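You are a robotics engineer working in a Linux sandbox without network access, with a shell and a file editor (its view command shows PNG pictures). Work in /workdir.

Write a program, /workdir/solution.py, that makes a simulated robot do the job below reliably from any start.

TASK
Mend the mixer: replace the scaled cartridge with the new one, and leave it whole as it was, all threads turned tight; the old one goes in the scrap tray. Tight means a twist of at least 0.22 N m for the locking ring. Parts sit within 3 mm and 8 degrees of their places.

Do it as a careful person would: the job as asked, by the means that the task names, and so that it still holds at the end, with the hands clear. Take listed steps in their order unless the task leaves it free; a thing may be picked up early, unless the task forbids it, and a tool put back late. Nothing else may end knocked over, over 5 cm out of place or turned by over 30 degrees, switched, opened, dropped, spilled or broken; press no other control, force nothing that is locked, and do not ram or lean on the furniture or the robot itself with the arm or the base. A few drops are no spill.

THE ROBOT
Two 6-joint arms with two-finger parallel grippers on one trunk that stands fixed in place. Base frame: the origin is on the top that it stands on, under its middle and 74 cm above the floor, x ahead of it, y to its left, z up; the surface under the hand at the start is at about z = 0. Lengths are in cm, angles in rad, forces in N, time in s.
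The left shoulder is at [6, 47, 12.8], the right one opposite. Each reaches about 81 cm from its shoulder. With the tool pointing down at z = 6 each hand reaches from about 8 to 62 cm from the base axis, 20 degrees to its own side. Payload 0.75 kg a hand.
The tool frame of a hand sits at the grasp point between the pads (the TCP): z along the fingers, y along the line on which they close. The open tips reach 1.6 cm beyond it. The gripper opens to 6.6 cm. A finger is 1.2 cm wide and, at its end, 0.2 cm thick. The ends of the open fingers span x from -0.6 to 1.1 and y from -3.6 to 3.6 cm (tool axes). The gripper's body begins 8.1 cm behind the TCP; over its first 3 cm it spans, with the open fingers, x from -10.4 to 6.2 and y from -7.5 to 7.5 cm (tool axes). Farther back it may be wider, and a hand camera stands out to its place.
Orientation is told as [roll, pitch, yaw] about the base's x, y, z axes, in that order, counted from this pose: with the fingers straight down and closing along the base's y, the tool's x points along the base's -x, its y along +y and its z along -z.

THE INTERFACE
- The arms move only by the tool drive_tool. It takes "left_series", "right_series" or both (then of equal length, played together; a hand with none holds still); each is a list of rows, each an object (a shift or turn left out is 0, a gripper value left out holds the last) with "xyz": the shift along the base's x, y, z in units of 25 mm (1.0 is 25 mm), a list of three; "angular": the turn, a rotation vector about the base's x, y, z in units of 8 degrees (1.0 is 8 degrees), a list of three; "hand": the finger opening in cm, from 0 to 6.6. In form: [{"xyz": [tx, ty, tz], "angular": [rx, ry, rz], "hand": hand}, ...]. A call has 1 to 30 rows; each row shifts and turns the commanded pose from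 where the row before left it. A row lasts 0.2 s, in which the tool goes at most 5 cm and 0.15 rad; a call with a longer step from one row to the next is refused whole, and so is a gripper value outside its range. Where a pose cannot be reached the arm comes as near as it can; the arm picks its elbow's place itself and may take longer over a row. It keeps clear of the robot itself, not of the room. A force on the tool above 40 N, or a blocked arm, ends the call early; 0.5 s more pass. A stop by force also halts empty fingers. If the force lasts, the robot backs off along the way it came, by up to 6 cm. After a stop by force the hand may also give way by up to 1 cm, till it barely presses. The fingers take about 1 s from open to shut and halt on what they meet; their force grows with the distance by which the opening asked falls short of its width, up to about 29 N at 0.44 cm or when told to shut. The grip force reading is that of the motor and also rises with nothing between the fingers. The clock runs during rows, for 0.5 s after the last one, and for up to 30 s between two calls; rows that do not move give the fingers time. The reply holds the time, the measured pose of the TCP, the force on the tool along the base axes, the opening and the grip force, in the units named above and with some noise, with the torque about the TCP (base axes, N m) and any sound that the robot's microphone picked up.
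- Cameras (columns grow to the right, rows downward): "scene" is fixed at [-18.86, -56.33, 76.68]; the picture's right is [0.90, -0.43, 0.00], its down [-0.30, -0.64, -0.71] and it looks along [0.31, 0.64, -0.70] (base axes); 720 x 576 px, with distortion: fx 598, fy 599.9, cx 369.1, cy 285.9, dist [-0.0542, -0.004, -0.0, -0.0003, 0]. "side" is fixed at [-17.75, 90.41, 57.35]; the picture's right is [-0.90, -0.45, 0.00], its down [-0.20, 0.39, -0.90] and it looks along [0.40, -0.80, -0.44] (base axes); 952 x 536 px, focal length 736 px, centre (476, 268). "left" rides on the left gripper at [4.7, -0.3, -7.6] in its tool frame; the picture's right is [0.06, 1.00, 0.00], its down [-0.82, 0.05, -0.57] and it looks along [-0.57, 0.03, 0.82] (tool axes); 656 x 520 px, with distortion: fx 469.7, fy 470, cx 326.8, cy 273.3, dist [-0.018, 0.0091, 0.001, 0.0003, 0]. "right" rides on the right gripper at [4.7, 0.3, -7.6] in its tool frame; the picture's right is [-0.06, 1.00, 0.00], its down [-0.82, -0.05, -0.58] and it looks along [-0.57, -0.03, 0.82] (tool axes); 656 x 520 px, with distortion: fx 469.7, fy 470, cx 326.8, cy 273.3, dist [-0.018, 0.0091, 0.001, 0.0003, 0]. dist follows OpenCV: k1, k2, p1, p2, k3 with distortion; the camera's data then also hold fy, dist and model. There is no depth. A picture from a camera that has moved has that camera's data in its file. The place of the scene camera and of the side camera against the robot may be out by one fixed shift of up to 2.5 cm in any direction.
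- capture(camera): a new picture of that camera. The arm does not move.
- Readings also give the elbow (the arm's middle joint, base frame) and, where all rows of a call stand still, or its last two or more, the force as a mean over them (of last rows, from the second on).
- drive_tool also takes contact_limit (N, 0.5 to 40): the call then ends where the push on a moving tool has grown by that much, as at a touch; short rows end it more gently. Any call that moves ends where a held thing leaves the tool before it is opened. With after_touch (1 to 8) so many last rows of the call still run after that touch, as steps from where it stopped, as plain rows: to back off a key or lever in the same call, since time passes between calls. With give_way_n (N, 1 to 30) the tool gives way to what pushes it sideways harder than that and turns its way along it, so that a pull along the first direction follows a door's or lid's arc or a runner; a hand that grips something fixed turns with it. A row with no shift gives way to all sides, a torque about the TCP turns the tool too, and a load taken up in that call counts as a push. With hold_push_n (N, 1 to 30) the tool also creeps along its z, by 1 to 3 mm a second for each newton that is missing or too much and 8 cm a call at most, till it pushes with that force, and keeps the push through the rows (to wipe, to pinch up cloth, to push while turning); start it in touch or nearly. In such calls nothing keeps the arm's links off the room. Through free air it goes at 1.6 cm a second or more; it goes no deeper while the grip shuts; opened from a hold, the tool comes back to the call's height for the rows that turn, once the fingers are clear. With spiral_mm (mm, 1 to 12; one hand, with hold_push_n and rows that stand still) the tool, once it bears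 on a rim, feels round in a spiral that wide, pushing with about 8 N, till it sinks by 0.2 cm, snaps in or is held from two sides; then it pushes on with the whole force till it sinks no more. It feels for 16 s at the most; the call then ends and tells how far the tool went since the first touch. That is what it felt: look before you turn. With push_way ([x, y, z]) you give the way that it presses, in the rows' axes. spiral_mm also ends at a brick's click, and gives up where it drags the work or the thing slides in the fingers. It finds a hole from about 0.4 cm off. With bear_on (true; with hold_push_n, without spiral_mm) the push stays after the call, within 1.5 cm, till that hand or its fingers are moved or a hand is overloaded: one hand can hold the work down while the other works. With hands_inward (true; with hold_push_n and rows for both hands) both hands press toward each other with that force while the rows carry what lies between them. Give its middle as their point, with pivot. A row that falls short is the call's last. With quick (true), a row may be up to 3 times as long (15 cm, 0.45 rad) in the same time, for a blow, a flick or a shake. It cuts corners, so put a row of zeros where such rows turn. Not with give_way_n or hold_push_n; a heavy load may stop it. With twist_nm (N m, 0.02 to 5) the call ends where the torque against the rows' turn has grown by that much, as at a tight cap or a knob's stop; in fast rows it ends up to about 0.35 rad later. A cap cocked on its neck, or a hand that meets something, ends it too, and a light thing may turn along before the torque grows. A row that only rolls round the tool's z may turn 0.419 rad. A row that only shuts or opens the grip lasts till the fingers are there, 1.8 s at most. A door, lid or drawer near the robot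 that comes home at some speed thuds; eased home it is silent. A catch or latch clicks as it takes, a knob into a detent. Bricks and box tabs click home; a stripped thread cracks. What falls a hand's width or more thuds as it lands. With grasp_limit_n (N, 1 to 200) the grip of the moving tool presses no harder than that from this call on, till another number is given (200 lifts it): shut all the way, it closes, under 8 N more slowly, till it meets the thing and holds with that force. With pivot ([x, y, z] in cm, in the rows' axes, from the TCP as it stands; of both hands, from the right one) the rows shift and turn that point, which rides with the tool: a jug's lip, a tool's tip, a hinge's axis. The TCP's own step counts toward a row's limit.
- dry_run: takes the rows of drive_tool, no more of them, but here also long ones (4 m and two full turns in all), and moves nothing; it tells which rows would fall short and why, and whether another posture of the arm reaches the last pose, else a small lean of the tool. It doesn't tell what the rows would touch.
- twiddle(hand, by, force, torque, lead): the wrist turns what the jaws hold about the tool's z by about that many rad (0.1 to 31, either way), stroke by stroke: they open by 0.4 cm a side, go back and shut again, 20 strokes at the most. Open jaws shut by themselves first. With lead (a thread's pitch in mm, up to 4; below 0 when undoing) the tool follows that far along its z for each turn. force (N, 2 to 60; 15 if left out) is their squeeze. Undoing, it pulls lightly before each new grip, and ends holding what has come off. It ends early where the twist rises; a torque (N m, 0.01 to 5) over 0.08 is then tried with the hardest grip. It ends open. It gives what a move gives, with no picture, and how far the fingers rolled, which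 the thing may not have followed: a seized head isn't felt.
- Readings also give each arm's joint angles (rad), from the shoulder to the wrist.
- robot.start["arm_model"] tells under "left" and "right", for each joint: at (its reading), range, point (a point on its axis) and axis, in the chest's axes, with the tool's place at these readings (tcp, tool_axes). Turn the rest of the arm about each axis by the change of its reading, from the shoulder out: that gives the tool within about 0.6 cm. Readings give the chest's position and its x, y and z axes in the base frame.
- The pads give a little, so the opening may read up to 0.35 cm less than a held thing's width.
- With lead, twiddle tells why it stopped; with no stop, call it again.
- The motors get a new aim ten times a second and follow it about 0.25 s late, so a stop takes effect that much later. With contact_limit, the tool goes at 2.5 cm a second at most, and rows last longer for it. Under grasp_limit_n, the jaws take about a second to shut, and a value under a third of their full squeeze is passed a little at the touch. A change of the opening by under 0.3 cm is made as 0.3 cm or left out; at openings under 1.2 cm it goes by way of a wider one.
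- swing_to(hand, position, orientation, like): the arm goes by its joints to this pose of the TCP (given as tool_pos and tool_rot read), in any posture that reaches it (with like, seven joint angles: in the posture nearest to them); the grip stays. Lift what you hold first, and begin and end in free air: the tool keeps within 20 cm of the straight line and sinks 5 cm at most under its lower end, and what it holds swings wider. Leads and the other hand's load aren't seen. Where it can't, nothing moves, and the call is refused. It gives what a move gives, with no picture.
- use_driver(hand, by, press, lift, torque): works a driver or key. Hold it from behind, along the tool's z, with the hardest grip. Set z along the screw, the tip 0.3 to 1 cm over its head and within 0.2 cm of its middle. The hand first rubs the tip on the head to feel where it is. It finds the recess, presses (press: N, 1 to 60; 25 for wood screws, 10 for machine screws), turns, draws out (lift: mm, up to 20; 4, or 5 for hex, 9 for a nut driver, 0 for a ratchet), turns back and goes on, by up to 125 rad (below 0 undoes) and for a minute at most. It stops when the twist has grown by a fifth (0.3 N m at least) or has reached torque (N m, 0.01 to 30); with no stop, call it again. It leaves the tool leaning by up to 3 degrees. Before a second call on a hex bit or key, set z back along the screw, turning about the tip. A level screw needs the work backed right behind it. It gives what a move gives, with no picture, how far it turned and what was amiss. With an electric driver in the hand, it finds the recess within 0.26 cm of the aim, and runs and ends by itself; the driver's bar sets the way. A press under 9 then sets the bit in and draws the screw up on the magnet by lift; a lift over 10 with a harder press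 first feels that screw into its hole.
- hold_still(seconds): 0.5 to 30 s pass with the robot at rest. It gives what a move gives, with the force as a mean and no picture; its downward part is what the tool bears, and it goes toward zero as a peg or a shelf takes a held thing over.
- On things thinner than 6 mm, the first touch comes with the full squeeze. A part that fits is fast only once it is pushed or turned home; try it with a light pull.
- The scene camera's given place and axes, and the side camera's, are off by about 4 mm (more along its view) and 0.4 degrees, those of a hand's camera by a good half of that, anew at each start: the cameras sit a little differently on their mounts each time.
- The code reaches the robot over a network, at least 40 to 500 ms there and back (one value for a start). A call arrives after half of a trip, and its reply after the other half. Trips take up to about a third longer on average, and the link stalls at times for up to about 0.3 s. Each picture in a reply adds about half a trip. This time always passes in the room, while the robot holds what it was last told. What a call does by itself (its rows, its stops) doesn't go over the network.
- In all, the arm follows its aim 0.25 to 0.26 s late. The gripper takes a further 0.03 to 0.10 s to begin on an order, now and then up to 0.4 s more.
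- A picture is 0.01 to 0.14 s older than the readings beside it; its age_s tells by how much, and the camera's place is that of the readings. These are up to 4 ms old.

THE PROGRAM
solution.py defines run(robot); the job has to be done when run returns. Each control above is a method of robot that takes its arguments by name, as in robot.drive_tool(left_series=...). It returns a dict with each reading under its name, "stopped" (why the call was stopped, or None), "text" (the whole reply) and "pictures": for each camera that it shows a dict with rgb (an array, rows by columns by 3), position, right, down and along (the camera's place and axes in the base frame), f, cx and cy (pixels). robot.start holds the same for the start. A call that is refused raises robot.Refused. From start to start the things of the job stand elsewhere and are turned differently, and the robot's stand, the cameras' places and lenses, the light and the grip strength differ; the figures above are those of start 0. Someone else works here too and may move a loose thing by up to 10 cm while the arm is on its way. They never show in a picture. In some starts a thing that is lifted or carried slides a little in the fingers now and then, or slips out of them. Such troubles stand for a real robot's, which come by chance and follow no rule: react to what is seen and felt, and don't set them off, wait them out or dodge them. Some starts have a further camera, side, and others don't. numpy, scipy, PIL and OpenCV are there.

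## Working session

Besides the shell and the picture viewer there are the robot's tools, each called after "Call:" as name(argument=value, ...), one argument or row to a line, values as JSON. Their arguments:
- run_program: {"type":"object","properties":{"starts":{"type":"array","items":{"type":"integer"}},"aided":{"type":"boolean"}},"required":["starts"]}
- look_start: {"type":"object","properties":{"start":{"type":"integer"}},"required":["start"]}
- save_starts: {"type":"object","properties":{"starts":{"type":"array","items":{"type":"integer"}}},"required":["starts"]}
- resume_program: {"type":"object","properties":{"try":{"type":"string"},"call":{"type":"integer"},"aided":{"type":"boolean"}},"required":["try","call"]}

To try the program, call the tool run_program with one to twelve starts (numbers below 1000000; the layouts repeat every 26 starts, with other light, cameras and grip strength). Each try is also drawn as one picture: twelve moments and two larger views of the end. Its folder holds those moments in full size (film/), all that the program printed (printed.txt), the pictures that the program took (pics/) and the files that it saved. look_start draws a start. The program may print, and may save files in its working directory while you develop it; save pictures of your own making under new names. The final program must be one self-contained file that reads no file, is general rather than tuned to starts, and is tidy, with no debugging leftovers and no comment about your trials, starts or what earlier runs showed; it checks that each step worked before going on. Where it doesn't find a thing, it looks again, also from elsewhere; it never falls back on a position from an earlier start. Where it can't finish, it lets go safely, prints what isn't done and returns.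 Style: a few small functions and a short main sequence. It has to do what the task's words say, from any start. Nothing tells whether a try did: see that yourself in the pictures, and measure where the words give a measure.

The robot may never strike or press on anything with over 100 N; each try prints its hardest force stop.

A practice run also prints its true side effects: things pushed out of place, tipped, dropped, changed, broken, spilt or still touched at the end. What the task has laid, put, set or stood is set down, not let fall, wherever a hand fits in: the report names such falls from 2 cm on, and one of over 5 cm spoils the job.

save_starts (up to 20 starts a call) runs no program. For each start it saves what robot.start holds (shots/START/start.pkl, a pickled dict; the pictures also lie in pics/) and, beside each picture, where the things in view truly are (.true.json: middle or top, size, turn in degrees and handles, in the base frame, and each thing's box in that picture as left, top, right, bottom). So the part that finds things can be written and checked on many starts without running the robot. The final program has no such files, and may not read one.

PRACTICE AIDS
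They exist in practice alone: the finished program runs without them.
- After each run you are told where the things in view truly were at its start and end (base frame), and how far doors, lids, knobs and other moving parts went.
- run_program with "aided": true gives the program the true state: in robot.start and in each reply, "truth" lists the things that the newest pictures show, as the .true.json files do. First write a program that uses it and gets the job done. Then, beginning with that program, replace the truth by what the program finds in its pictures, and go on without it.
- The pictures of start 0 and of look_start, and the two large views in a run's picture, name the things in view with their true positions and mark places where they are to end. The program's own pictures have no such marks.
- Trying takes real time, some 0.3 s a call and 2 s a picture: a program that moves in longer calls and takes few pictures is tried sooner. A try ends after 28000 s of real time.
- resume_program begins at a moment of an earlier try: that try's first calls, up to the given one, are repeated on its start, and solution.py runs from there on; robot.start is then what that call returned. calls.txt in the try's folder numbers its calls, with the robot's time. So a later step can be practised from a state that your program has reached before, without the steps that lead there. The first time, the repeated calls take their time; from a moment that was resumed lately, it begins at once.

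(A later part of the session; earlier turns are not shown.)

```bash
cd /workdir; cat src/d_vision.py
```

```text
# ---------------------------------------------------------------- seeing

def camera_pose(picture):
    return frame(picture["position"], [picture[axis] for axis in ("right", "down", "along")])


def sample(image, pixels):
    """The image's values at these pixels, zero outside of it."""
    count = pixels.size // 2
    table = np.resize(pixels.astype(np.float32), (count // 256 + 1, 256, 2))
    values = cv2.remap(image, table, None, cv2.INTER_LINEAR).reshape((-1,) + image.shape[2:])
    return values[:count].reshape(pixels.shape[:-1] + image.shape[2:])


class View:
    """A picture from a hand's camera, placed by the calibration of its arm."""

    def __init__(self, arm, picture):
        self.arm, self.q, self.rgb = arm, arm.q, picture["rgb"]
        self.focal = np.array([picture["f"], picture.get("fy", picture["f"])])
        self.centre = np.array([picture["cx"], picture["cy"]])
        self.distortion = np.array(picture.get("dist", np.zeros(5)), float)
        self.place()

    def place(self):
        self.tool = self.arm.tool_at(self.q)
        self.camera = self.tool @ self.arm.mount @ pose(self.arm.error[6:9], self.arm.error[9:12])
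        self.eye = self.camera[:3, 3]

    def project(self, points):
        local = (points - self.eye) @ self.camera[:3, :3]
        x, y = np.clip(np.moveaxis(local[..., :2] / np.maximum(local[..., 2:], 1e-6), -1, 0), -1.1, 1.1)
        k1, k2, p1, p2, k3 = self.distortion
        r = x * x + y * y
        scale = 1 + r * (k1 + r * (k2 + r * k3)) + 2 * (p1 * y + p2 * x)
        return np.stack([x * scale + p2 * r, y * scale + p1 * r], -1) * self.focal + self.centre

    def at_height(self, pixels, z):
        flat = cv2.undistortPoints(((pixels - self.centre) / self.focal)[:, None], np.eye(3), self.distortion)
        rays = np.c_[flat[:, 0], np.ones(len(flat))] @ self.camera[:3, :3].T
        return self.eye + rays * (z - self.eye[2]) / rays[:, 2:]

    def colours(self, blur=1.0):
        return cv2.GaussianBlur(self.rgb.astype(np.float32), (0, 0), blur)

    def tint(self, colour):
        """How strongly each pixel leans to this colour."""
        image = self.colours()
        return image @ np.float32(colour) / (image.sum(2) + 30)

    def shows(self, points):
        """Whether these points are in the picture, and behind neither the fingers nor the mixer."""
        pixels = self.project(points)
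        column, row = np.moveaxis(pixels - self.centre, -1, 0)
        between_fingers = (row < -135) | (abs(column) < 110 + 0.35 * np.maximum(0, row + 60))
        shown = between_fingers & ((pixels > 2) & (pixels < np.array(self.rgb.shape[1::-1]) - 3)).all(-1)
        shown[shown] = ~hidden_by_mixer(self, points[shown])
        return shown

    def edges(self, blur):
        """For each pixel a vector as long as its edge is strong, at twice the angle of that edge."""
        image = cv2.GaussianBlur(np.sqrt(self.rgb.astype(np.float32)), (0, 0), blur)
        gx, gy = (cv2.Sobel(image, -1, *order) * blur for order in ((1, 0), (0, 1)))
        power = (gx * gx + gy * gy).sum(2, keepdims=True)
        return np.dstack([(gy * gy - gx * gx).sum(2), -2 * (gx * gy).sum(2)]) / (power + 1) ** 0.75


def score_of(find):
    return find[1]


def match(view, edges, shape, T, moves, gap=0.2):
    """How strong an edge the picture has along each bit of the shape's outline, for each of these small moves from T."""
    points, ways = shape.outline(apply(inv(T), view.eye), gap)
    pixels = view.project(apply(T, points))
    spacing = gap * view.focal[0] / norm(T[:3, 3] - view.eye)
    crowd = np.exp(-(cdist(pixels, pixels) / (0.6 * spacing)) ** 2).sum(1)  # bits that coincide count once
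    run = view.project(apply(T, points + 0.02 * ways)) - pixels
    angle = 2 * np.arctan2(run[:, 1], run[:, 0])
    turns = Rotation.from_rotvec(moves[:, 3:]).as_matrix().transpose(0, 2, 1)
    moved = apply(T, (points - shape.middle) @ turns + shape.middle + moves[:, None, :3])
    strength = (sample(edges, view.project(moved)) * np.c_[np.cos(angle), np.sin(angle)]).sum(2)
    return [np.average(values, 1, 1 / crowd) for values in (strength, np.clip(strength / 1.3, 0, 1))]


def refine(view, shape, T, shift=0.2, rise=0.2, tilt=0.02, turn=0.06):
    """The pose near T, by about so much, in which the shape fits the picture best, and the share of it that shows."""
    spread = np.array([shift, shift, rise, tilt, tilt, turn if len(shape.boxes) else 0])
    if abs(T[2, 2]) < 0.5:
        spread = np.array([rise, shift, shift, turn, tilt, 5 * spread[5]])
    random, mean, scatter = np.random.default_rng(0), np.zeros(6), np.eye(6)
    for blur, rounds in ((3, 3), (2, 3), (1.2, 6)):
        edges = view.edges(blur)
        for _ in range(rounds):
            tries = random.multivariate_normal(mean, scatter, 400)
            scores, shares = match(view, edges, shape, shape.moved(T, mean * spread), (tries - mean) * spread)
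            best = tries[np.argsort(scores - 0.01 * (tries ** 2).sum(1))[-40:]]
            mean, scatter = best.mean(0), 1.3 * np.cov(best.T)
    return shape.moved(T, mean * spread), shares[scores.argmax()]


def resting_poses(shape):
    """The ways in which a part may stand or lie on the table."""
    yaws = np.radians(np.arange(0, 360, 12))
    flat = [upright((0, 0, 0), yaw) @ pose(turn=(roll, 0, 0)) for roll in {LEVER: (0, np.pi), NUT: (0, np.pi), DOME: (0, np.pi)}.get(shape, (0,))
            for yaw in {LEVER: yaws, CARTRIDGE: yaws[:8:2]}.get(shape, (0,))]
    lying = [upright((0, 0, 0), yaw) @ pose(turn=(0, np.pi / 2, 0)) for yaw in yaws if shape is not LEVER]
    return [shape.resting(T) for T in flat + lying]


def locate(view, part, reach):
    """The pose of a part that rests within reach of its last place, and the score of that find."""
    shape, edges = part.shape, view.edges(3)
    places = (part.pose[:3, 3] * [1, 1, 0] + grid(reach, 0.25)).reshape(-1, 3)
    places[(abs(places) < BLOCK).all(1), 2] = BLOCK[2]
    signs = norm(edges, axis=2) > 0.8 if part.colour is None else view.tint(part.colour) > 1
    near = distance_transform_edt(~signs).astype(np.float32)
    middles = places + shape.middle
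    likely = view.shows(middles) & (sample(near, view.project(middles)) < 500 / norm(middles - view.eye, axis=1))
    for other in PARTS:
        if other is not part:
            likely &= norm(middles - apply(other.pose, other.shape.middle), axis=1) > 2
    places, found = places[likely], []
    patches = np.round(places[:, :2] / 5) @ [1, 1000]
    for patch, rest in product(np.unique(patches), resting_poses(shape)):
        group = places[patches == patch]
        T = pose(group.mean(0)) @ rest
        scores = np.multiply(*match(view, edges, shape, T, np.c_[(group - group.mean(0)) @ T[:3, :3], 0 * group], 0.4))
        found.append((pose(group[scores.argmax()]) @ rest, scores.max()))
    fits = [refine(view, shape, T, tilt=0.005, turn=0.12) for T, _ in sorted(found, key=score_of)[-6:]]
    return max(fits, key=score_of, default=(part.pose, 0))


def lug_pose(view, T):
    """The cartridge's pose, known but for quarter turns, if its lug shows in outline."""
    for quarter in range(4):
        guess = turned(T, quarter * np.pi / 2)
        eye, tip = apply(inv(guess), view.eye), np.array([[-1.45, 0, 1.85]])
        if not BARREL.hides(tip, eye) and not BARREL.hides(tip, 2 * tip - eye):
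            if sample(view.tint(BLUE), view.project(apply(guess, tip))) > 1:
                return guess
    return None


def hidden_by_mixer(view, points):
    x, y, z = (points[..., None, :] + (view.eye - points)[..., None, :] * np.linspace(0, 1, 60)[:, None]).T
    arms = (x < 0) & (x > -11.5) & (abs(y) < 1.9) & (abs(z - 12.7) > 2.7) & (z > 5)
    return ((z < 18) & (arms | (np.hypot(x, y) < 2.9))).any(0).T


def find_tray(view, near):
    """The middle of the tray's floor, as far as that shows, and the room round it."""
    cells = near * [1, 1, 0] + grid(22, 0.25) + UP * 1.6
    regions, count = label(binary_opening(sample(view.tint(YELLOW), view.project(cells)) > 1, np.ones((3, 3))))
    found = [(0, near)]
    for number in range(1, count + 1):
        hull = cv2.convexHull(cv2.findNonZero(np.uint8(regions == number)))
        room = distance_transform_edt(cv2.fillConvexPoly(np.zeros(regions.shape, np.uint8), hull, 1)) / 4
        if np.sum(regions == number) > 400:
            found.append((room.max(), cells[room > room.max() - 0.3].mean(0) * [1, 1, 0]))
    return max(found, key=lambda pair: pair[0])[::-1]


def find_dots(view, z):
    """The pixels of the handle's red and blue dot, if these show at about this height."""
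    red, green, blue = np.moveaxis(view.colours(), 2, 0)
    total = red + green + blue + 30
    blobs = []
    for mask in ((red - np.maximum(green, blue)) / total > 0.17, (blue - red) / total > 0.1):
        _, _, stats, centres = cv2.connectedComponentsWithStats(mask.astype(np.uint8))
        blobs.append(list(zip(centres[1:], stats[1:, 4])))
    for hot, hot_area in blobs[0]:
        for cold, cold_area in blobs[1]:
            pair = np.array([hot, cold])
            sized = all(0.05 < area / norm(hot - cold) ** 2 < 0.6 for area in (hot_area, cold_area))
            if sized and 0.55 < norm(np.subtract(*view.at_height(pair, z))) < 1.05:
                return pair
    return None


def handle_pose(view, dots, z):
    hot, cold = view.at_height(dots, z)
    return upright((hot + cold) / 2, np.arctan2(cold[0] - hot[0], hot[1] - cold[1])) @ pose(-DOTS.mean(0))


def block_edges(view, reach):
    """Points on the wooden block's outline, the pixels where that edge shows, and its normals there."""
    (a, b, height), along = BLOCK, np.linspace(-0.85, 0.85, 24)[:, None]
    sides = np.array([[a, 0, 0], [-a, 0, 0], [0, b, 0], [0, -b, 0]])
    points = np.vstack([side + along * sides[2 * (side[0] != 0)] + UP * height * (side @ (view.eye - side) < 0)
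                        for side in sides])
    outward = np.repeat(0.1 * np.sign(sides), len(along), 0)
    pixels = view.project(points)
    normals = (view.project(points + np.cross(UP, outward)) - pixels)[:, ::-1] * [1, -1]
    normals *= np.sign(np.sum(normals * (view.project(points + outward) - pixels), 1, keepdims=True))
    normals /= norm(normals, axis=1, keepdims=True) + 1e-9
    colours = view.colours(0.8)
    hue = 400 * colours @ np.float32([0.7, 0.3, -1]) / (colours.sum(2) + 30)  # blind to shade, but coarse
    wood, offsets = hue if reach > 3 else colours @ np.float32([1, 0.3, -1.1]), np.arange(-reach, reach + 0.1, 0.25)
    lines = pixels[:, None] + normals[:, None] * offsets[:, None]
    drop = sample(wood, lines - normals[:, None]) - sample(wood, lines + normals[:, None])
    best = drop.argmax(1)
    pixels = pixels + normals * offsets[best, None]
    lit = sample(colours.mean(2), pixels[:, None] + normals[:, None] * np.arange(-6, 7, 3)[:, None]).min(1) > 35
    good = (drop.max(1) > 8) & (abs(offsets[best]) < reach) & lit & ~hidden_by_mixer(view, points)
    return points[good], pixels[good], normals[good]


def calibrate(arm, views):
    """Fits the errors of the arm and its camera, and the place of the base, to views of the whole mixer."""
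    spread = np.r_[[0.035] * 6, [0.2] * 3, [0.005] * 3, 3, 3, 0.1]
    first, points = arm.error.copy(), DOTS + UP * HANDLE.seat
    dots = [find_dots(view, points[0, 2]) for view in views]

    def misfit(error, edges):
        arm.error = error
        errors = [(error - first) / spread]
        for view, pair, edge in zip(views, dots, edges):
            view.place()
            if pair is not None:
                errors.append(1.5 * (view.project(points) - pair).ravel())
            if edge:
                errors.append(0.5 * np.sum((view.project(edge[0]) - edge[1]) * edge[2], 1))
        return np.concatenate(errors)

    for reach in (0, 30, 15, 6, 3):
        edges = [reach and block_edges(view, reach) for view in views]
        fit = least_squares(misfit, arm.error, args=(edges,), loss="soft_l1", f_scale=1.5, x_scale=spread, max_nfev=15)
        errors = misfit(fit.x, edges)
    return len(errors), np.median(abs(errors))
```

```bash
cd /workdir; cat src/e_bench.py src/f_handling.py src/g_mixer.py
```

```text
# ---------------------------------------------------------------- the bench

CELLS = grid(45, 0.5)


def gripper(opening):
    """Points on the fingers, the rail and the cameras, in the tool's frame."""
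    joints = [(0.6, opening / 2 + 0.3, 1.6), (1.7, opening / 2 + 1.4, -1.7), (2.8, opening / 2 + 2.7, -5), (2, 7.5, -8.1)]
    finger = np.vstack([np.linspace(a, b, 3) for a, b in zip(joints, joints[1:])])
    cameras = np.vstack([np.linspace((6.2, 2, -7.5), (2, 2, -8), 3), np.linspace((-10.4, 2, -11), (-2, 2, -9), 5)])
    half = np.vstack([finger, finger * [-1, 1, 1], cameras])
    return np.vstack([half, half * [1, -1, 1]])


def table_colours(view):
    """The logarithm of the colour that each cell shows, or nan where the view does not get there."""
    pixels = view.project(CELLS)
    column, row = np.moveaxis(pixels - view.centre, -1, 0)
    between_fingers = (row < -135) | (abs(column) < 110 + 0.35 * np.maximum(0, row + 60))
    inside = ((pixels > 2) & (pixels < np.array(view.rgb.shape[1::-1]) - 3)).all(-1)
    shown = between_fingers & inside & ~hidden_by_mixer(view, CELLS)
    return np.where(shown[..., None], np.log(sample(view.colours(1.5), pixels) + 5), np.nan)


class Bench:
    """A map of the heights of what stands on the table, from views all round the mixer."""

    def __init__(self, views, base):
        colours = np.ma.masked_invalid([table_colours(view) for view in views])
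        light = colours.mean(-1, keepdims=True)
        features = np.ma.concatenate([(colours - light) / 0.04, light / 0.55], -1)
        x, y = CELLS[..., 0], CELLS[..., 1]
        ahead, aside, _ = np.moveaxis(apply(inv(base), CELLS), -1, 0)
        usual = np.ma.median(np.ma.median(features, 0)[(np.hypot(x, y) < 28) & (ahead > 0)], 0)
        bare = (abs(features - usual).max(-1) < 1).mean(0)
        yellow = ((colours[..., 0] - colours[..., 2]).mean(0) > 0.7).filled(False)
        block, pole = (abs(x) < BLOCK[0]) & (abs(y) < BLOCK[1]), np.hypot(ahead, aside)
        strange = (bare < 0.5).filled(False) & (distance_transform_edt(~block & ~yellow) > 4) & (pole > 8) & (ahead > 1)
        self.bare = binary_opening((bare >= 0.5).filled(False), np.ones((5, 5)))
        self.height = np.select(
            [binary_opening(strange, np.ones((8, 8))) | (np.hypot(np.maximum(ahead, 0), aside) < 2.5), np.hypot(x, y) < 2.3,
             (x < 0) & (x > -11.5) & (abs(y) < 1.5), pole < 4.7, block | yellow, ~self.bare],
            [30, 12.3, 10, 9, 2.8, 1], -1)
        self.tray = None

    def room(self, points, mover):
        """The clearance of each set of points from everything but the part that is being moved."""
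        height = self.height.copy()
        for part in PARTS:
            if part is not mover:
                top = part.pose[2, 3] + (6.6 if part.shape is CARTRIDGE else part.shape.height)
                height = np.maximum(height, np.where(part.shape.covers(apply(inv(part.pose), CELLS)), top, -1))
        field = distance_transform_edt(np.arange(30) > height[..., None], sampling=(0.5, 0.5, 1))
        x, y, z = np.moveaxis((points - CELLS[0, 0]) * [2, 2, 1], -1, 0)
        return -np.log(np.exp(-3 * map_coordinates(field, [y, x, z], order=1, mode="nearest")).sum(-1)) / 3

    def free_spot(self, arms, part, held):
        """Where to stand a held part: clear of everything, and in easy reach of these arms."""
        cells = CELLS[::3, ::3][distance_transform_edt(self.bare)[::3, ::3] > 8]
        cells = [cell for cell in cells if all(arm.ceiling(cell) > 11 and norm((cell - arm.shoulder)[:2]) > 24 for arm in arms)]
        spots = np.array([upright(cell, yaw) for cell in cells for yaw in np.radians([0, -60, -120, 60])])
        if not cells:
            raise Trouble(f"there is no free place for the {part.name}")
        lever = np.linspace((0, 0, 0), (-8 if part is HANDLE else 0, 0, 0), 5)
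        bulk = np.vstack([apply(inv(held), gripper(OPEN)), circle(part.shape.radius, 0, 8), lever])
        room = self.room(bulk @ spots[:, :3, :3].transpose(0, 2, 1) + spots[:, None, :3, 3], part)
        span = np.max([norm((spots[:, :3, 3] - arm.shoulder)[:, :2], axis=1) for arm in arms], 0)
        merit = np.minimum(room, 2.5) - 0.02 * abs(span - 38) - 0.03 * norm(spots[:, :3, 3], axis=1) + 0.1 * spots[:, 0, 0]
        merit -= 0.2 * np.maximum(0, 9 - norm(spots[:, :3, 3] - NEW.pose[:3, 3], axis=1)) * (part is not NEW)
        for spot in spots[np.argsort(-merit)]:
            if arms[0].reaches(spot @ inv(held)):
                return spot
        raise Trouble(f"there is no place in reach for the {part.name}")


def lookout(arm, yaw, z):
    """A pose from which the hand's camera sees the whole mixer, or None."""
    for back in range(6, 26, 2):
        pitch = np.clip(np.arctan2(back + 4.7, z - 1.4) - 0.62, 0, 0.4)
        T = upright(UP * z, yaw) @ pose((-back, 0, 0), (0, -pitch, 0)) @ DOWNWARD
        if arm.stretch(T) < REACH - 1:
            return T if arm.reaches(T) else None
    return None


def views_from(arm, poses):
    views = []
    for T in poses:
        if T is not None:
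            arm.move(T)
            views.append(arm.look())
    return views


def park(arm):
    side = np.sign(arm.points[0, 1])
    arm.travel(arm.base @ upright((16, 29 * side, 30), -side * 1.6) @ DOWNWARD)


def find_mixer(arm):
    """Ties the arm to the mixer's frame, roughly, by the dots on the handle."""
    z = HANDLE.seat + DOTS[0, 2]
    for at, yaw in (((16, 22, 32), -90), ((16, 14, 30), -90), ((8, 16, 32), -45), ((22, 18, 32), -130), ((16, 30, 32), -90)):
        view, = views_from(arm, [upright(at, np.radians(yaw)) @ DOWNWARD])
        dots = find_dots(view, z)
        if dots is not None:
            base = inv(handle_pose(view, dots, z))
            arm.error[12:] = base[0, 3], base[1, 3], yaw_of(base)
            return view
    raise Trouble("the mixer is nowhere to be seen")


def survey(left, right):
    """Calibrates both arms on the mixer, maps the bench, and finds the new cartridge and the tray."""
    right.swing((20, -30, 34), 0)
    left.swing((20, 30, 34), 0)
    views = [find_mixer(left)]
    rounds = ((-225, 28), (-180, 22), (-135, 28), (-90, 21), (-45, 27), (0, 22), (45, 25), (90, 22))
    views += views_from(left, [lookout(left, np.radians(yaw), z) for yaw, z in rounds])
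    close = views_from(left, [upright(21 * UP, np.radians(yaw)) @ DOWNWARD for yaw in (70, -20, -110, -200)])
    calibrate(left, views + close)
    views += views_from(left, [upright((-3, 8, 30), np.radians(yaw)) @ DOWNWARD for yaw in (-200, -150, -40, 20, 80)])
    bench = Bench(views, left.base)
    park(left)
    right.error[12:] = left.error[12:]
    toward = np.arctan2(*-right.shoulder[1::-1])
    rounds = ((-35, 26), (-15, 19), (0, 28), (25, 19), (50, 26), (10, 22))
    others = views_from(right, [lookout(right, toward + np.radians(yaw), z) for yaw, z in rounds])
    calibrate(right, others)
    park(right)
    others.append(right.look())
    for part in PARTS:
        part.pose = pose(UP * part.seat)
    NEW.pose = pose((0, -8, 0))
    NEW.pose, score = max((locate(view, NEW, 32) for view in views + others), key=lambda pair: pair[1])
    bench.tray, room = max((find_tray(view, np.array([0, -22, 0])) for view in views + others), key=lambda pair: pair[1])
    return bench
# ---------------------------------------------------------------- taking and setting down

SEEN = 0.9  # the least score of a true find


def grasp_pose(part, T, turn=0.0):
    return turned(raised(T, part.grip), turn) @ DOWNWARD


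def hover(arm, at, yaw, z=13, back=0):
    """The pose over a place, at this yaw or the nearest that the wrist allows."""
    for turn in (0, 0.5, -0.5):
        T = upright(at * [1, 1, 0], yaw + turn) @ pose((-back, 0, 0))
        T = raised(T, min(z, arm.ceiling(T[:3, 3]) - 0.5)) @ DOWNWARD
        if T[2, 3] > 8 and arm.reaches(T):
            return T
    return None


def search(arm, part, yaw):
    """Finds a part on the table, near its last place; looks from other sides and from higher up if need be."""
    for turn, z, back in ((0, 15, 2), (0, 24, 6), (2.1, 24, 5), (-2.1, 24, 5), (3.1, 24, 5), (1, 24, 0), (-1, 24, 0)):
        T = hover(arm, part.pose[:3, 3], yaw + turn, z if norm(part.pose[:2, 3]) > 14 else max(z, 21), back)
        if T is not None:
            arm.travel(T, OPEN)
            found, score = locate(arm.look(), part, 13)
            if score > SEEN:
                part.pose = found
                return
    raise Trouble(f"the {part.name} is nowhere to be seen")


def find_lug(arm):
    """Looks down on the new cartridge from one side after another, till its lug shows."""
    for quarter in np.argsort(abs(wrapped(yaw_of(NEW.pose) + np.arange(4) * np.pi / 2 - yaw_of(arm.tool)))):
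        T = hover(arm, NEW.pose[:3, 3], yaw_of(NEW.pose) + quarter * np.pi / 2, 14.5, 1)
        if T is not None:
            arm.travel(T)
            view = arm.look()
            found, score = locate(view, NEW, 2)
            lug = lug_pose(view, found) if score > SEEN else None
            if lug is not None:
                NEW.pose = lug
                return
    raise Trouble("the new cartridge's lug does not show")


def best_turn(arm, bench, part):
    """How to turn the hand against a part on the table: with room round it, and so that it can be fitted."""
    turns = np.radians([0, 180] if part is HANDLE else np.arange(-180, 180, 15))
    if arm.side == "left":
        turns = [turn for turn in turns if arm.reaches(grasp_pose(part, pose(UP * part.seat), turn))]
    turns = np.array([turn for turn in turns if arm.reaches(grasp_pose(part, part.pose, turn))])
    if not len(turns):
        raise Trouble(f"the {arm.side} hand does not get at the {part.name}")
    room = bench.room(np.array([apply(grasp_pose(part, part.pose, turn), gripper(part.width + 2.2)) for turn in turns]), part)
    return turns[np.argmax(np.minimum(room, 2) - 0.1 * abs(turns))]


def close_on(arm, part):
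    """Grips the part; goes a little higher if the fingers have caught what is under it, lower if nothing."""
    for _ in range(3):
        arm.grip(0)
        if abs(arm.opening - part.width) < 0.35:
            arm.load, arm.held = part, inv(arm.tool) @ part.pose
            return
        goal = raised(arm.tool, 0.25 * np.sign(arm.opening - part.width))
        arm.grip(min(OPEN, part.width + 2))
        arm.move(raised(goal, 1.5))
        arm.descend(goal, 0.5)
    raise Trouble(f"the fingers missed the {part.name}")


def check_hold(arm):
    """Measures how the part lies in the fingers."""
    view = arm.look()
    arm.load.pose, score = refine(view, arm.load.shape, arm.tool @ arm.held, tilt=0.03)
    arm.held = inv(arm.tool) @ arm.load.pose


def let_go(arm):
    part, arm.load = arm.load, None
    part.pose = arm.tool @ arm.held
    arm.grip(min(OPEN, part.width + 2))
    arm.move(raised(arm.tool, 4))


def pick_up(arm, bench, part):
    """Takes a part from the table, following it if someone has moved it."""
    search(arm, part, yaw_of(part.pose) if arm.side == "left" else np.pi / 2)
    if part is NEW and arm.side == "left":
        find_lug(arm)
    turn = best_turn(arm, bench, part)
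    arm.travel(raised(grasp_pose(part, part.pose, turn), 4), min(OPEN, part.width + 2.2))
    for height in (1.5, 0):
        found, score = refine(arm.look(), part.shape, part.pose, shift=0.3, tilt=0.005)
        if score < SEEN:
            raise Trouble(f"the {part.name} is no longer there")
        part.pose = found
        if not arm.descend(raised(grasp_pose(part, part.pose, turn), height)):
            raise Trouble(f"the hand met something on its way to the {part.name}")
    arm.settle(grasp_pose(part, part.pose, turn))
    close_on(arm, part)
    arm.move(raised(arm.tool, 4))


def touch_down(arm, goal):
    """Lowers the load till the table bears it."""
    if arm.descend(raised(goal, 1), 1.5):
        for _ in range(14):
            arm.push(-0.15 * UP)
            if arm.force[2] > 7:
                return
    raise Trouble(f"the {arm.load.name} did not come to stand")


def set_down(arm, spot):
    part, goal = arm.load, spot @ inv(arm.held)
    arm.travel(raised(goal, 5))
    check_hold(arm)
    touch_down(arm, spot @ inv(arm.held))
    let_go(arm)
    part.pose = upright(part.pose[:3, 3], yaw_of(part.pose))


def bin_it(arm, bench):
    """Stands the held cartridge in the tray, wherever that is now."""
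    yaw = np.arctan2(*(bench.tray - arm.shoulder)[1::-1])
    for turn, z in ((0, 20), (0, 24), (1.5, 24), (-1.5, 24)):
        T = hover(arm, bench.tray, yaw + turn, z, 7)
        if T is not None:
            arm.travel(T)
            middle, room = find_tray(arm.look(), bench.tray)
            if room > 3:
                bench.tray = middle
                return set_down(arm, upright(middle + 0.4 * UP, yaw_of(arm.tool @ arm.held)))
    raise Trouble("the scrap tray is nowhere to be seen")
# ---------------------------------------------------------------- work on the mixer

def reach_for(arm, part, yaw=0.0):
    """Brings the open fingers round a part on the mixer, and notes exactly where it sits."""
    arm.travel(upright(21 * UP, yaw) @ DOWNWARD, min(OPEN, part.width + 2))
    part.pose = pose(UP * part.seat)
    for height in (1.6, 0):
        if not arm.descend(raised(grasp_pose(part, part.pose, yaw - yaw_of(part.pose)), height), 1.5 if height else 0.6):
            raise Trouble(f"the hand met something on its way to the {part.name}")
        part.pose, score = refine(arm.look(), part.shape, pose(UP * part.seat), 0.12, 0.12, 0.005)
        if score < SEEN:
            raise Trouble(f"the {part.name} is not on the mixer")
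    part.home = part.pose


def lift_off(arm):
    """Draws the held part straight up, clear of the mixer."""
    start, part = arm.tool, arm.load
    for height in np.arange(0.6, max(part.mouth, 17 * (part is not OLD)) - part.seat + 1.5, 1.0):
        arm.move(raised(start, height))
        if arm.force[2] < -25:
            raise Trouble(f"the {arm.load.name} does not come off")


def roll(arm, angle, **options):
    """Rolls the wrist to this angle, following the thread."""
    lead = PITCH * (angle - arm.q[5]) / (2 * np.pi) if arm.load else 0
    aim = arm.aim + arm.joints_for(raised(arm.tool, lead)) - arm.q
    arm.drive(np.r_[aim[:5], angle], **options)


def regrip(arm, angle):
    """Lets go of the ring, rolls the wrist to this angle and grips the ring again."""
    RING.pose, arm.load = upright(np.r_[RING.home[:2, 3], (arm.tool @ arm.held)[2, 3]]), None
    arm.grip(5.4)
    roll(arm, angle)
    arm.settle(grasp_pose(RING, RING.pose, yaw_of(arm.tool)))
    close_on(arm, RING)


def unscrew(arm):
    for _ in range(8):
        regrip(arm, -ROLL_RANGE)
        roll(arm, ROLL_RANGE)
        z, aim = arm.tool[2, 3], arm.aim
        for _ in range(5):
            arm.push(UP * 0.3)
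            if arm.tool[2, 3] > z + 0.5:
                return
            if arm.force[2] < -12:
                break
        arm.drive(aim)
    raise Trouble("the locking ring does not come off its thread")


def screw_tight(arm):
    """Turns the ring down till the twist rises, then makes sure that it is tight."""
    for _ in range(8):
        regrip(arm, ROLL_RANGE)
        arm.push(-0.15 * UP)
        roll(arm, ROLL_RANGE - 0.3)
        running = arm.twist
        roll(arm, 0.3 - ROLL_RANGE, twist_nm=0.25)
        if arm.stopped:
            for _ in range(12):
                arm.drive(arm.aim - [0, 0, 0, 0, 0, 0.02])
                if arm.twist - running > 0.3:
                    arm.drive(np.r_[arm.aim[:5], arm.q[5]])
                    return
    raise Trouble("the locking ring does not get tight")


def take_off(arm, part):
    reach_for(arm, part)
    close_on(arm, part)
    if part is RING:
        unscrew(arm)
    lift_off(arm)
    if part is RING:
        arm.move(upright(arm.tool[:3, 3]) @ DOWNWARD)
        arm.held = inv(arm.tool) @ upright((arm.tool @ arm.held)[:3, 3])


def put_on(arm, part):
    """Lines the held part up over its place and lowers it there."""
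    home = OLD.home if part is NEW else part.home
    above = 18 - part.seat if part is not NEW else 4
    arm.travel(raised(home @ inv(arm.held), above))
    check_hold(arm)
    goal = home @ inv(arm.held)
    mouth = raised(goal, part.mouth - part.seat + 0.3)
    arm.descend(mouth, 0.7)
    arm.settle(mouth)
    arm.sounds = ""
    for _ in range(40):
        arm.push(-0.25 * UP)
        if arm.force[2] > (24 if part in (HANDLE, SHROUD) else 10) or "snap" in arm.sounds:
            break
    return (arm.tool - goal)[2, 3]


def refit(arm, part):
    short = put_on(arm, part)
    print(part.name, "short by", short, arm.sounds)
    arm.push(UP * min(0.5, arm.force[2] / 30))
    if part is RING:
        screw_tight(arm)
    let_go(arm)
    part.pose, score = refine(arm.look(), part.shape, pose(UP * part.seat), 0.12, 0.3, 0.02)
    print(part.name, "sits at", part.pose[:3, 3], score)


def run(robot):
    left, right = Arm(robot, "left"), Arm(robot, "right")
    bench = survey(left, right)
    for part in (HANDLE, SHROUD, LIMITER, RING):
        take_off(left, part)
        set_down(left, bench.free_spot([left], part, left.held))
    take_off(left, OLD)
    if left.ceiling(bench.tray) > 12:
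        bin_it(left, bench)
    else:
        set_down(left, bench.free_spot([left, right], OLD, left.held))
        park(left)
        pick_up(right, bench, OLD)
        bin_it(right, bench)
        park(right)
    if left.ceiling(NEW.pose[:3, 3]) < 12:
        park(left)
        pick_up(right, bench, NEW)
        set_down(right, bench.free_spot([right, left], NEW, right.held))
        park(right)
    for part in (NEW, RING, LIMITER, SHROUD, HANDLE):
        pick_up(left, bench, part)
        refit(left, part)
    park(left)
```

```bash
cd /workdir; cat dev/hook.py dev/build.sh dev/o.sh dev/v.py dev/sub.py dev/drop2.py dev/drop3.sh; cat solution.py; ls runs | tail -30; nproc
```

```text
"""dev logging around sol.py"""
import sys,pickle,time,traceback,inspect,numpy as np,cv2
import sol
from sol import *
np.set_printoptions(precision=2,suppress=True,linewidth=200)
VIEWS=[];CALLS=[];STATE={};FITS=[];LAST={}
KEY={'handle':'handle','shroud':'shroud','heat limiter':'limiter','locking ring':'locking','scaled cartridge':'scaled','new cartridge':'new'}
def where():
    f=sys._getframe(2); names=[]
    while f:
        if f.f_code.co_filename.endswith(('sol.py','solution.py')) and f.f_code.co_name not in('run','drive','read','look','<genexpr>','<module>','<listcomp>','<lambda>'): names.append(f.f_code.co_name)
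        f=f.f_back
    return '>'.join(names[::-1])
def true_pose(o):
    n=o['name']; M=STATE['M']
    return pose(np.array(o['centre'])-M,UP*np.radians(o['yaw']+90))@pose([3 if 'handle' in n else .15 if 'cartridge' in n else 0,0,-o['size'][2]/2])
def short(o):
    T=true_pose(o); return f"{o['name'].split()[-1] if 'cartr' not in o['name'] else o['name'][:3]} {T[:3,3]} yaw={wrapped(yaw_of(T))*57.3:.0f} tilt={o.get('tilt')}"
def note(truth):
    if not truth: return
    STATE['truth']=truth
    if 'M' not in STATE:
        o=[o for o in truth if 'shroud' in o['name']]
        if not o: return
        STATE['M']=np.array(o[0]['centre'])*[1,1,0]
    out=[]
    for o in truth:
        if any(k in o['name'] for k in list(KEY.values())+['tray']):
            s=short(o)
            if LAST.get(o['name'])!=s: out.append(s)
            LAST[o['name']]=s
    return ' | '.join(out)
def install(robot,verbose=True):
    sys.stdout=open('out.txt','w',buffering=1); STATE['t0']=time.time()
    print(note(robot.start.get('truth')))
    read,look=Arm.read,Arm.look
    def read2(self,r):
        load=self.load
        try: read(self,r)
        finally:
          if hasattr(self,'aim'):
            STATE['n']=STATE.get('n',0)+1; STATE[self.side]=self
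            T=self.tool; w=where(); tr=note(r.get('truth'))
            CALLS.append(dict(n=STATE['n'],side=self.side,t=r['t'],q=self.q,aim=self.aim,F=self.force,T=np.array(r[self.side+'_torque']),w=self.opening,where=w,stopped=r['stopped'],tool=T,truth=r.get('truth'),load=load and load.name,held=self.held))
            extra={k:str(v)[:300] for k,v in r.items() if k in('stopped','heard') and v}; odd=[l for l in r['text'].split('\n') if any(x in l for x in('short','reach','clear','could'))]; extra.update({'odd':odd} if odd else {})
            foot=f" foot={(T@self.held)[:3,3]}" if load else ''
            if verbose: print(f"#{STATE['n']} {self.side[0]} {r['t']:.0f} {w} p={T[:3,3]} tilt={np.degrees(T[:2,2]).round(1)} yaw={np.degrees(yaw_of(T)):.0f} F={self.force} Tz={self.twist} w={self.opening}{foot}",extra or '',('T: '+tr) if tr else '')
    def look2(self):
        cap=self.robot.capture; got={}
        class P:
            def capture(_,**k): got.update(cap(**k)); return got
        robot=self.robot; self.robot=P()
        try: v=look(self)
        finally: self.robot=robot
        STATE['n']=STATE.get('n',0)+1
        v.tag=where(); v.truth=got.get('truth'); v.opening=self.opening; v.n=STATE['n']; v.i=len(VIEWS); VIEWS.append(v); tr=note(v.truth)
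        if verbose: print(f"#{STATE['n']} VIEW {len(VIEWS)-1} {v.tag}",('T: '+tr) if tr else '')
        return v
    Arm.read,Arm.look=read2,look2
    Arm.__getstate__=lambda s:{k:v for k,v in s.__dict__.items() if k not in('robot','reply','load')}
    def wrap(name):
        f=getattr(sol,name)
        def g(*a,**k):
            STATE['depth']=STATE.get('depth',0)+1
            try: r=f(*a,**k)
            finally: STATE['depth']-=1
            if not STATE['depth']:
                if name in('refine','locate'):
                    shape=a[1].shape if name=='locate' else a[1]; T=r[0]
                    FITS.append(dict(view=a[0].i,shape=shape,T=T,score=r[1],kind=name,prior=a[2] if name=='refine' else a[1].pose,part=a[1].name if name=='locate' else None))
                    print(f'   {name} v{a[0].i} {T[:3,3]} yaw={np.degrees(yaw_of(T)):.1f} tilt={np.degrees(T[:2,2]).round(1)} score={r[1]:.2f}')
                elif name=='lug_pose': print('   lug',None if r is None else np.degrees(yaw_of(r)))
                elif name=='calibrate': print('   calibrate',r,np.degrees(a[0].error[:6]),a[0].error[6:])
                else: print('  ',name,r)
            return r
        setattr(sol,name,g)
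    for n in('refine','locate','lug_pose','calibrate','find_tray'): wrap(n)
    init=Bench.__init__
    def init2(self,*a): init(self,*a); STATE['bench']=self
    Bench.__init__=init2
def dump(**k):
    for v in VIEWS: v.rgb=None if 0 else v.rgb
    pickle.dump(dict(views=VIEWS,calls=CALLS,fits=FITS,L=STATE.get('left'),R=STATE.get('right'),bench=STATE.get('bench'),M=STATE.get('M'),parts=[(p.pose,p.home) for p in PARTS],**k),open('log.pkl','wb'))
    print('END real',round(time.time()-STATE['t0']),'calls',STATE.get('n'))
def go(robot,f):
    install(robot)
    try: f(robot)
    except BaseException: traceback.print_exc(file=sys.stdout)
    finally: dump(start=robot.start.get('truth'))
#!/bin/bash
# joins src/*.py into dev/sol.py
cd /workdir; python3 - <<'P'
import glob
open('dev/sol.py','w').write('\n\n'.join(open(f).read() for f in sorted(glob.glob('src/*.py'))))
P
#!/bin/bash
# o.sh RUN START [from to]: compact log
f=/workdir/runs/$1_start$2/out.txt
sed -E -e 's/  +/ /g; s/\[ /[/g; s/ \]/]/g; s/ tilt=None//g; s/>(move|grip)//; s/([a-z_]+>)+([a-z_]+>[a-z_]+ )/\2/; s/np.float64//g; s/tilt=/t/g; s/yaw=/y/g; s/ p=/ /; s/score=/s/' $f | grep -vE '^ *(File|~|\^|try:|Traceback|self\.|raise)' | awk -v a=${3:-0} -v b=${4:-99999} '/^#/{n=substr($1,2)+0} n>=a&&n<=b' | cut -c1-${W:-330}
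import sys,pickle,glob; sys.path.insert(0,'/workdir/dev')
import sol; from sol import *
from mont import mont
from vis import zoom,draw
np.set_printoptions(precision=2,suppress=True,linewidth=200)
def load(run,s=''): return pickle.load(open(sorted(glob.glob(f'/workdir/runs/{run}_start{s}{"*" if s=="" else ""}/log.pkl'))[-1],'rb'))
def bright(v): return np.clip((v.rgb/255.)**.7*280,0,255).astype(np.uint8)
def pic(v,tag=''):
    im=bright(v)[...,::-1].copy(); cv2.putText(im,tag,(5,22),0,0.7,(0,255,255),2); return im
def over(v,X,c=None,half=None,size=384,r=1.1,tag=''):
    u=v.project(X) if len(X) else None
    if half is None: half=max(np.ptp(np.clip(u,0,660),axis=0).max()*.58,20)
    c=(np.clip(u,0,660).min(0)+np.clip(u,0,660).max(0))/2 if c is None else v.project(c)
    im,M=zoom(bright(v),c,half,size/2/half)
    if len(X): draw(im,u,M=M,r=r)
    im=cv2.resize(im,(size,size)); cv2.putText(im,tag,(5,18),0,0.55,(0,255,255),2); return im
def save(ims,cols,w=None): cv2.imwrite('/workdir/out/a.png',mont(ims,cols,w))
if __name__=='__main__':
    V=load(sys.argv[1],sys.argv[2])['views']; cols,w=int(sys.argv[3]),int(sys.argv[4]); sel=sys.argv[5:]
    save([pic(v,f'{i} {v.tag[-40:]}') for i,v in enumerate(V) if not sel or str(i) in sel or any(not s.isdigit() and s in v.tag for s in sel)],cols,w or None)
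def sub(f,a,b):
    import glob
    f=glob.glob(f'/workdir/src/{f}_*.py')[0]
    s=open(f).read(); assert s.count(a)==1,(f,s.count(a),a); open(f,'w').write(s.replace(a,b,1))
from drops import *
import time,sys
ims=[]
for s,D,part,v,o in cases(starts=eval(sys.argv[1])):
    for p,(T,_) in zip(PARTS,D['parts']): p.pose=pose(UP*p.seat) if p is not NEW else T
    for w in D['views']:
        for t in w.truth or []:
            for p in PARTS:
                if w.i<=v.i and hook.KEY[p.name] in t['name']: p.pose=pose(np.array(t['centre'])-D['M']-p.shape.middle+(np.array([3*np.cos(np.radians(t['yaw']+90)),3*np.sin(np.radians(t['yaw']+90)),0]) if p is HANDLE else 0))
    true=apply(part.pose,part.shape.middle); vis=o is not None and v.shows(true[None])[0] and true[2]<6
    part.pose=pose(v.tool[:3,3]); t=time.time(); T,sc=locate(v,part,22); t=time.time()-t
    err=norm(apply(T,part.shape.middle)-true); 
    vis=vis and abs(true-v.tool[:3,3])[:2].max()<22
    print(f"{s}/{v.i} {part.name[-6:]} {'VIS' if vis else '-  '} s={sc:.2f} e={err:.1f} up={T[2,2]:.0f}/{o and o.get('tilt')} {t:.0f}s",end=' | ' if len(ims)%3<2 else '\n')
    ims.append(over(v,apply(T,part.shape.outline(apply(inv(T),v.eye),.4)[0]),size=165,r=.8,tag=f"{s}/{v.i} {sc:.1f} {'V' if vis else ''}") if sc else np.zeros((165,165,3),np.uint8))
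cv2.imwrite(f'/workdir/out/{sys.argv[2]}.png',mont(ims,8))
(python3 drop2.py 0,5,7 a > /tmp/a.txt &  python3 drop2.py 10,11,14 b > /tmp/b.txt; wait); cat /tmp/a.txt /tmp/b.txt | tr '|' '\n' | python3 -c "
import sys,re,collections
D=collections.defaultdict(list)
for l in sys.stdin:
    m=re.match(r' *(\S+) (.{6}) (VIS|-) +s=(\S+) e=(\S+) up=(\S+)/(\S+)',l)
    if not m: continue
    i,p,vis,s,e,up,t=m.groups(); e=float(e); ok=e<1.5 or (p=='handle' and t=='180' and abs(e-6)<.6)
    ok=ok and (t=='None' or abs(float(up)-{'0':1,'90':0,'180':-1}.get(t,9))<.5 or p=='imiter' and up=='1')
    D[p,'true' if ok else 'MISS' if vis=='VIS' else 'false'].append((float(s),i))
for k in sorted(D): print(k,' '.join(f'{s}'+(f'({i})' if n<3 else '') for n,(s,i) in enumerate(sorted(D[k],reverse=k[1]!='true')[:10])))"
import sys; sys.path.insert(0,'/workdir/dev')
import hook, sol
from sol import *
def exp(robot):
    left, right = Arm(robot, "left"), Arm(robot, "right")
    bench = survey(left, right)
    rng=np.random.default_rng(int(abs(robot.start['left_tool_pos'][0])*1000))
    for part in (HANDLE, SHROUD, LIMITER, RING, OLD):
        take_off(left, part)
        goal=raised(bench.free_spot([left], part, left.held)@inv(left.held),5)
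        drive=robot.drive_tool
        class P:
            Refused=robot.Refused
            def drive_tool(_,left_series,**k):
                i=rng.integers(2,len(left_series)); left_series[i]['hand']=6.6; print('DROP row',i,'of',len(left_series))
                return drive(left_series=left_series,**k)
        left.robot=P(); left.load=None
        try: left.travel(goal)
        except Trouble as e: print(e)
        left.robot=robot
        part.pose=upright(goal[:3,3]*[1,1,0])
        left.move(raised(left.tool,12))
        for yaw in (-3.1,-1.6,0,1.3):
            T=hover(left,goal[:3,3]*.7,yaw,25)
            if T is not None: left.travel(T); v=left.look()
        o=[o for o in hook.STATE['truth'] if hook.KEY[part.name] in o['name']]
        print('LANDED',part.name,o and hook.short(o[0]))
def run(robot): hook.go(robot, exp)
014_start13
014_start5
014_start7
015_start0
015_start13
015_start2
015_start7
016_start1
016_start3
016_start4
016_start6
017_start0
017_start2
017_start3
018_start0
018_start3
019_start0
019_start3
020_start1
020_start13
020_start6
020_start7
020_start8
020_start9
021_start0
021_start10
021_start11
021_start14
021_start5
021_start7
2
```

View /workdir/start0/pics/000_scene.png

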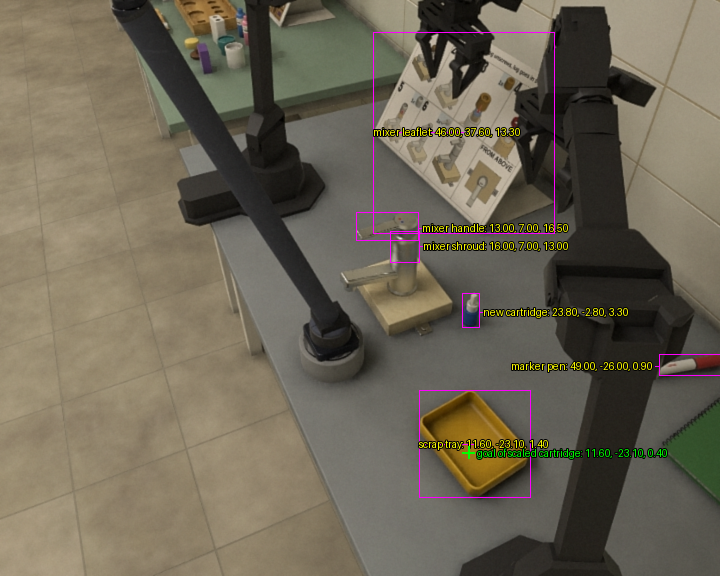

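View /workdir/start0/pics/000_side.png

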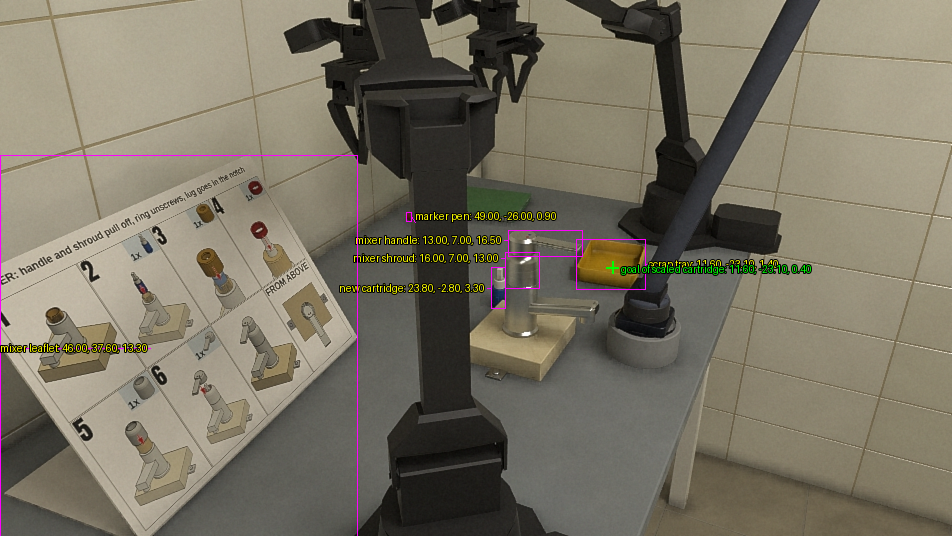

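```bash
cd /workdir; for f in runs/01[3-9]_*/out.txt runs/020_*/out.txt; do n=$(grep -c 'slipped' $f); l=$(tail -1 $f); e=$(grep -E '^(sol\.)?Trouble' $f | tail -1); echo "$f $n $l $e"; done; for r in 014_start5 015_start2 015_start7 015_start13; do echo == $r; grep -B3 -m1 'Traceback' runs/$r/out.txt | cut -c1-330; done
```

```text
runs/013_start13/out.txt 0 time 33.838526487350464 
runs/013_start18/out.txt 0 time 30.41637110710144 
runs/013_start5/out.txt 0 time 37.63400387763977 
runs/013_start7/out.txt 0 time 34.68891620635986 
runs/014_start0/out.txt 0 END real 85 calls 119 sol.Trouble: the fingers missed the heat limiter
runs/014_start13/out.txt 0 END real 30 calls 46 sol.Trouble: the right arm was held up on its way (None)
runs/014_start5/out.txt 2 END real 82 calls 96 sol.Trouble: the shroud has slipped out of the fingers
runs/014_start7/out.txt 2 END real 107 calls 162 sol.Trouble: the locking ring has slipped out of the fingers
runs/015_start0/out.txt 0 END real 185 calls 262 sol.Trouble: the scaled cartridge did not come to stand
runs/015_start13/out.txt 0 END real 362 calls 534 
runs/015_start2/out.txt 2 END real 94 calls 122 sol.Trouble: the heat limiter has slipped out of the fingers
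runs/015_start7/out.txt 2 END real 378 calls 535 sol.Trouble: the handle has slipped out of the fingers
runs/016_start1/out.txt 0 END real 275 calls 338 sol.Trouble: the left arm was held up on its way (None)
runs/016_start3/out.txt 0 END real 267 calls 344 sol.Trouble: the heat limiter did not come to stand
runs/016_start4/out.txt 0 END real 254 calls 329 sol.Trouble: the left arm was held up on its way (None)
runs/016_start6/out.txt 0 END real 197 calls 242 sol.Trouble: the left arm was held up on its way (None)
runs/017_start0/out.txt 0 END real 65 calls 207 
runs/017_start2/out.txt 0 END real 62 calls 207 
runs/017_start3/out.txt 0 END real 64 calls 207 
runs/020_start1/out.txt 0 END real 28 calls 38 
runs/020_start13/out.txt 0 END real 24 calls 38 
runs/020_start6/out.txt 0 END real 27 calls 38 
runs/020_start7/out.txt 0 END real 33 calls 34 
runs/020_start8/out.txt 0 END real 26 calls 38 
runs/020_start9/out.txt 0 END real 26 calls 38 
== 014_start5
#94 l 171 take_off>lift_off>push>move p=[-0.07  0.35 20.31] tilt=[-0.6  1.7] yaw=-0 F=[-0.2  0.1 -5.3] Tz=0.09 w=4.42 foot=[-0.11  0.56 17.68]  T: shroud [-0.1  0.4 17.7] yaw=0 tilt=1
#95 l 172 take_off>lift_off>push>move p=[-0.06  0.33 21.16] tilt=[-0.5  1.7] yaw=-0 F=[-0.1  0.8 -4.6] Tz=0.01 w=4.42 foot=[-0.09  0.54 18.53]  T: shroud [-0.1  0.4 18.6] yaw=0 tilt=2
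#96 l 177 set_down>travel p=[ 3.43 17.4   9.46] tilt=[ 1.3 -1.6] yaw=60 F=[ 1.8 -2.   1.3] Tz=-0.01 w=0.0 foot=[ 3.37 17.38  6.81] {'stopped': 'stopped in row 19 (left hand): the held thing left the tool; the commanded pose is now the measured one', 'heard': 'thud'} T: shroud [8.6 8.  0.1] yaw=-50 tilt=89
Traceback (most recent call last):
== 015_start2
#120 l 151 take_off>lift_off>move p=[-0.03  0.16 18.37] tilt=[-0.4  0.7] yaw=0 F=[-0.2 -0.3 -4. ] Tz=-0.06 w=2.55 foot=[-0.08  0.04 16.47]  T: limiter [ 0.    0.1  16.25] yaw=0 tilt=1
#121 l 152 take_off>lift_off>move p=[-0.    0.17 19.73] tilt=[-0.2 -0.1] yaw=0 F=[ 1.  -0.8 -4.7] Tz=-0.04 w=2.55 foot=[-0.05  0.03 17.84]  T: limiter [ 0.    0.1  17.65] yaw=0 tilt=0
#122 l 154 set_down>travel p=[-11.35  11.57  24.85] tilt=[ 0.1 -1.7] yaw=8 F=[0.7 0.9 0.6] Tz=-0.03 w=0.0 foot=[-11.37  11.38  22.96] {'stopped': 'stopped in row 9 (left hand): the held thing left the tool; the commanded pose is now the measured one', 'heard': 'thud'} T: limiter [-9.6  10.3   0.05] yaw=2 tilt=0
Traceback (most recent call last):
== 015_start7
#533 l 844 pick_up>descend>move p=[-6.02 24.    1.92] tilt=[ 0.5 -0. ] yaw=-0 F=[ 0.7 -1.   3.6] Tz=-0.08 w=6.04  
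#534 l 846 pick_up>close_on>grip p=[-6.04 24.07  1.78] tilt=[ 0.5 -0.3] yaw=-0 F=[-1.2  0.6  1.7] Tz=0.07 w=3.9  
#535 l 848 pick_up>move p=[-6.21 24.36  5.29] tilt=[-0.   0.8] yaw=-1 F=[-0.6 -0.5 -1.6] Tz=0.01 w=0.0 foot=[-6.16 24.3   3.52] {'stopped': 'stopped in row 2 (left hand): the held thing left the tool; the commanded pose is now the measured one'} T: handle [-5.81 24.31  0.05] yaw=4 tilt=0
Traceback (most recent call last):
== 015_start13
```

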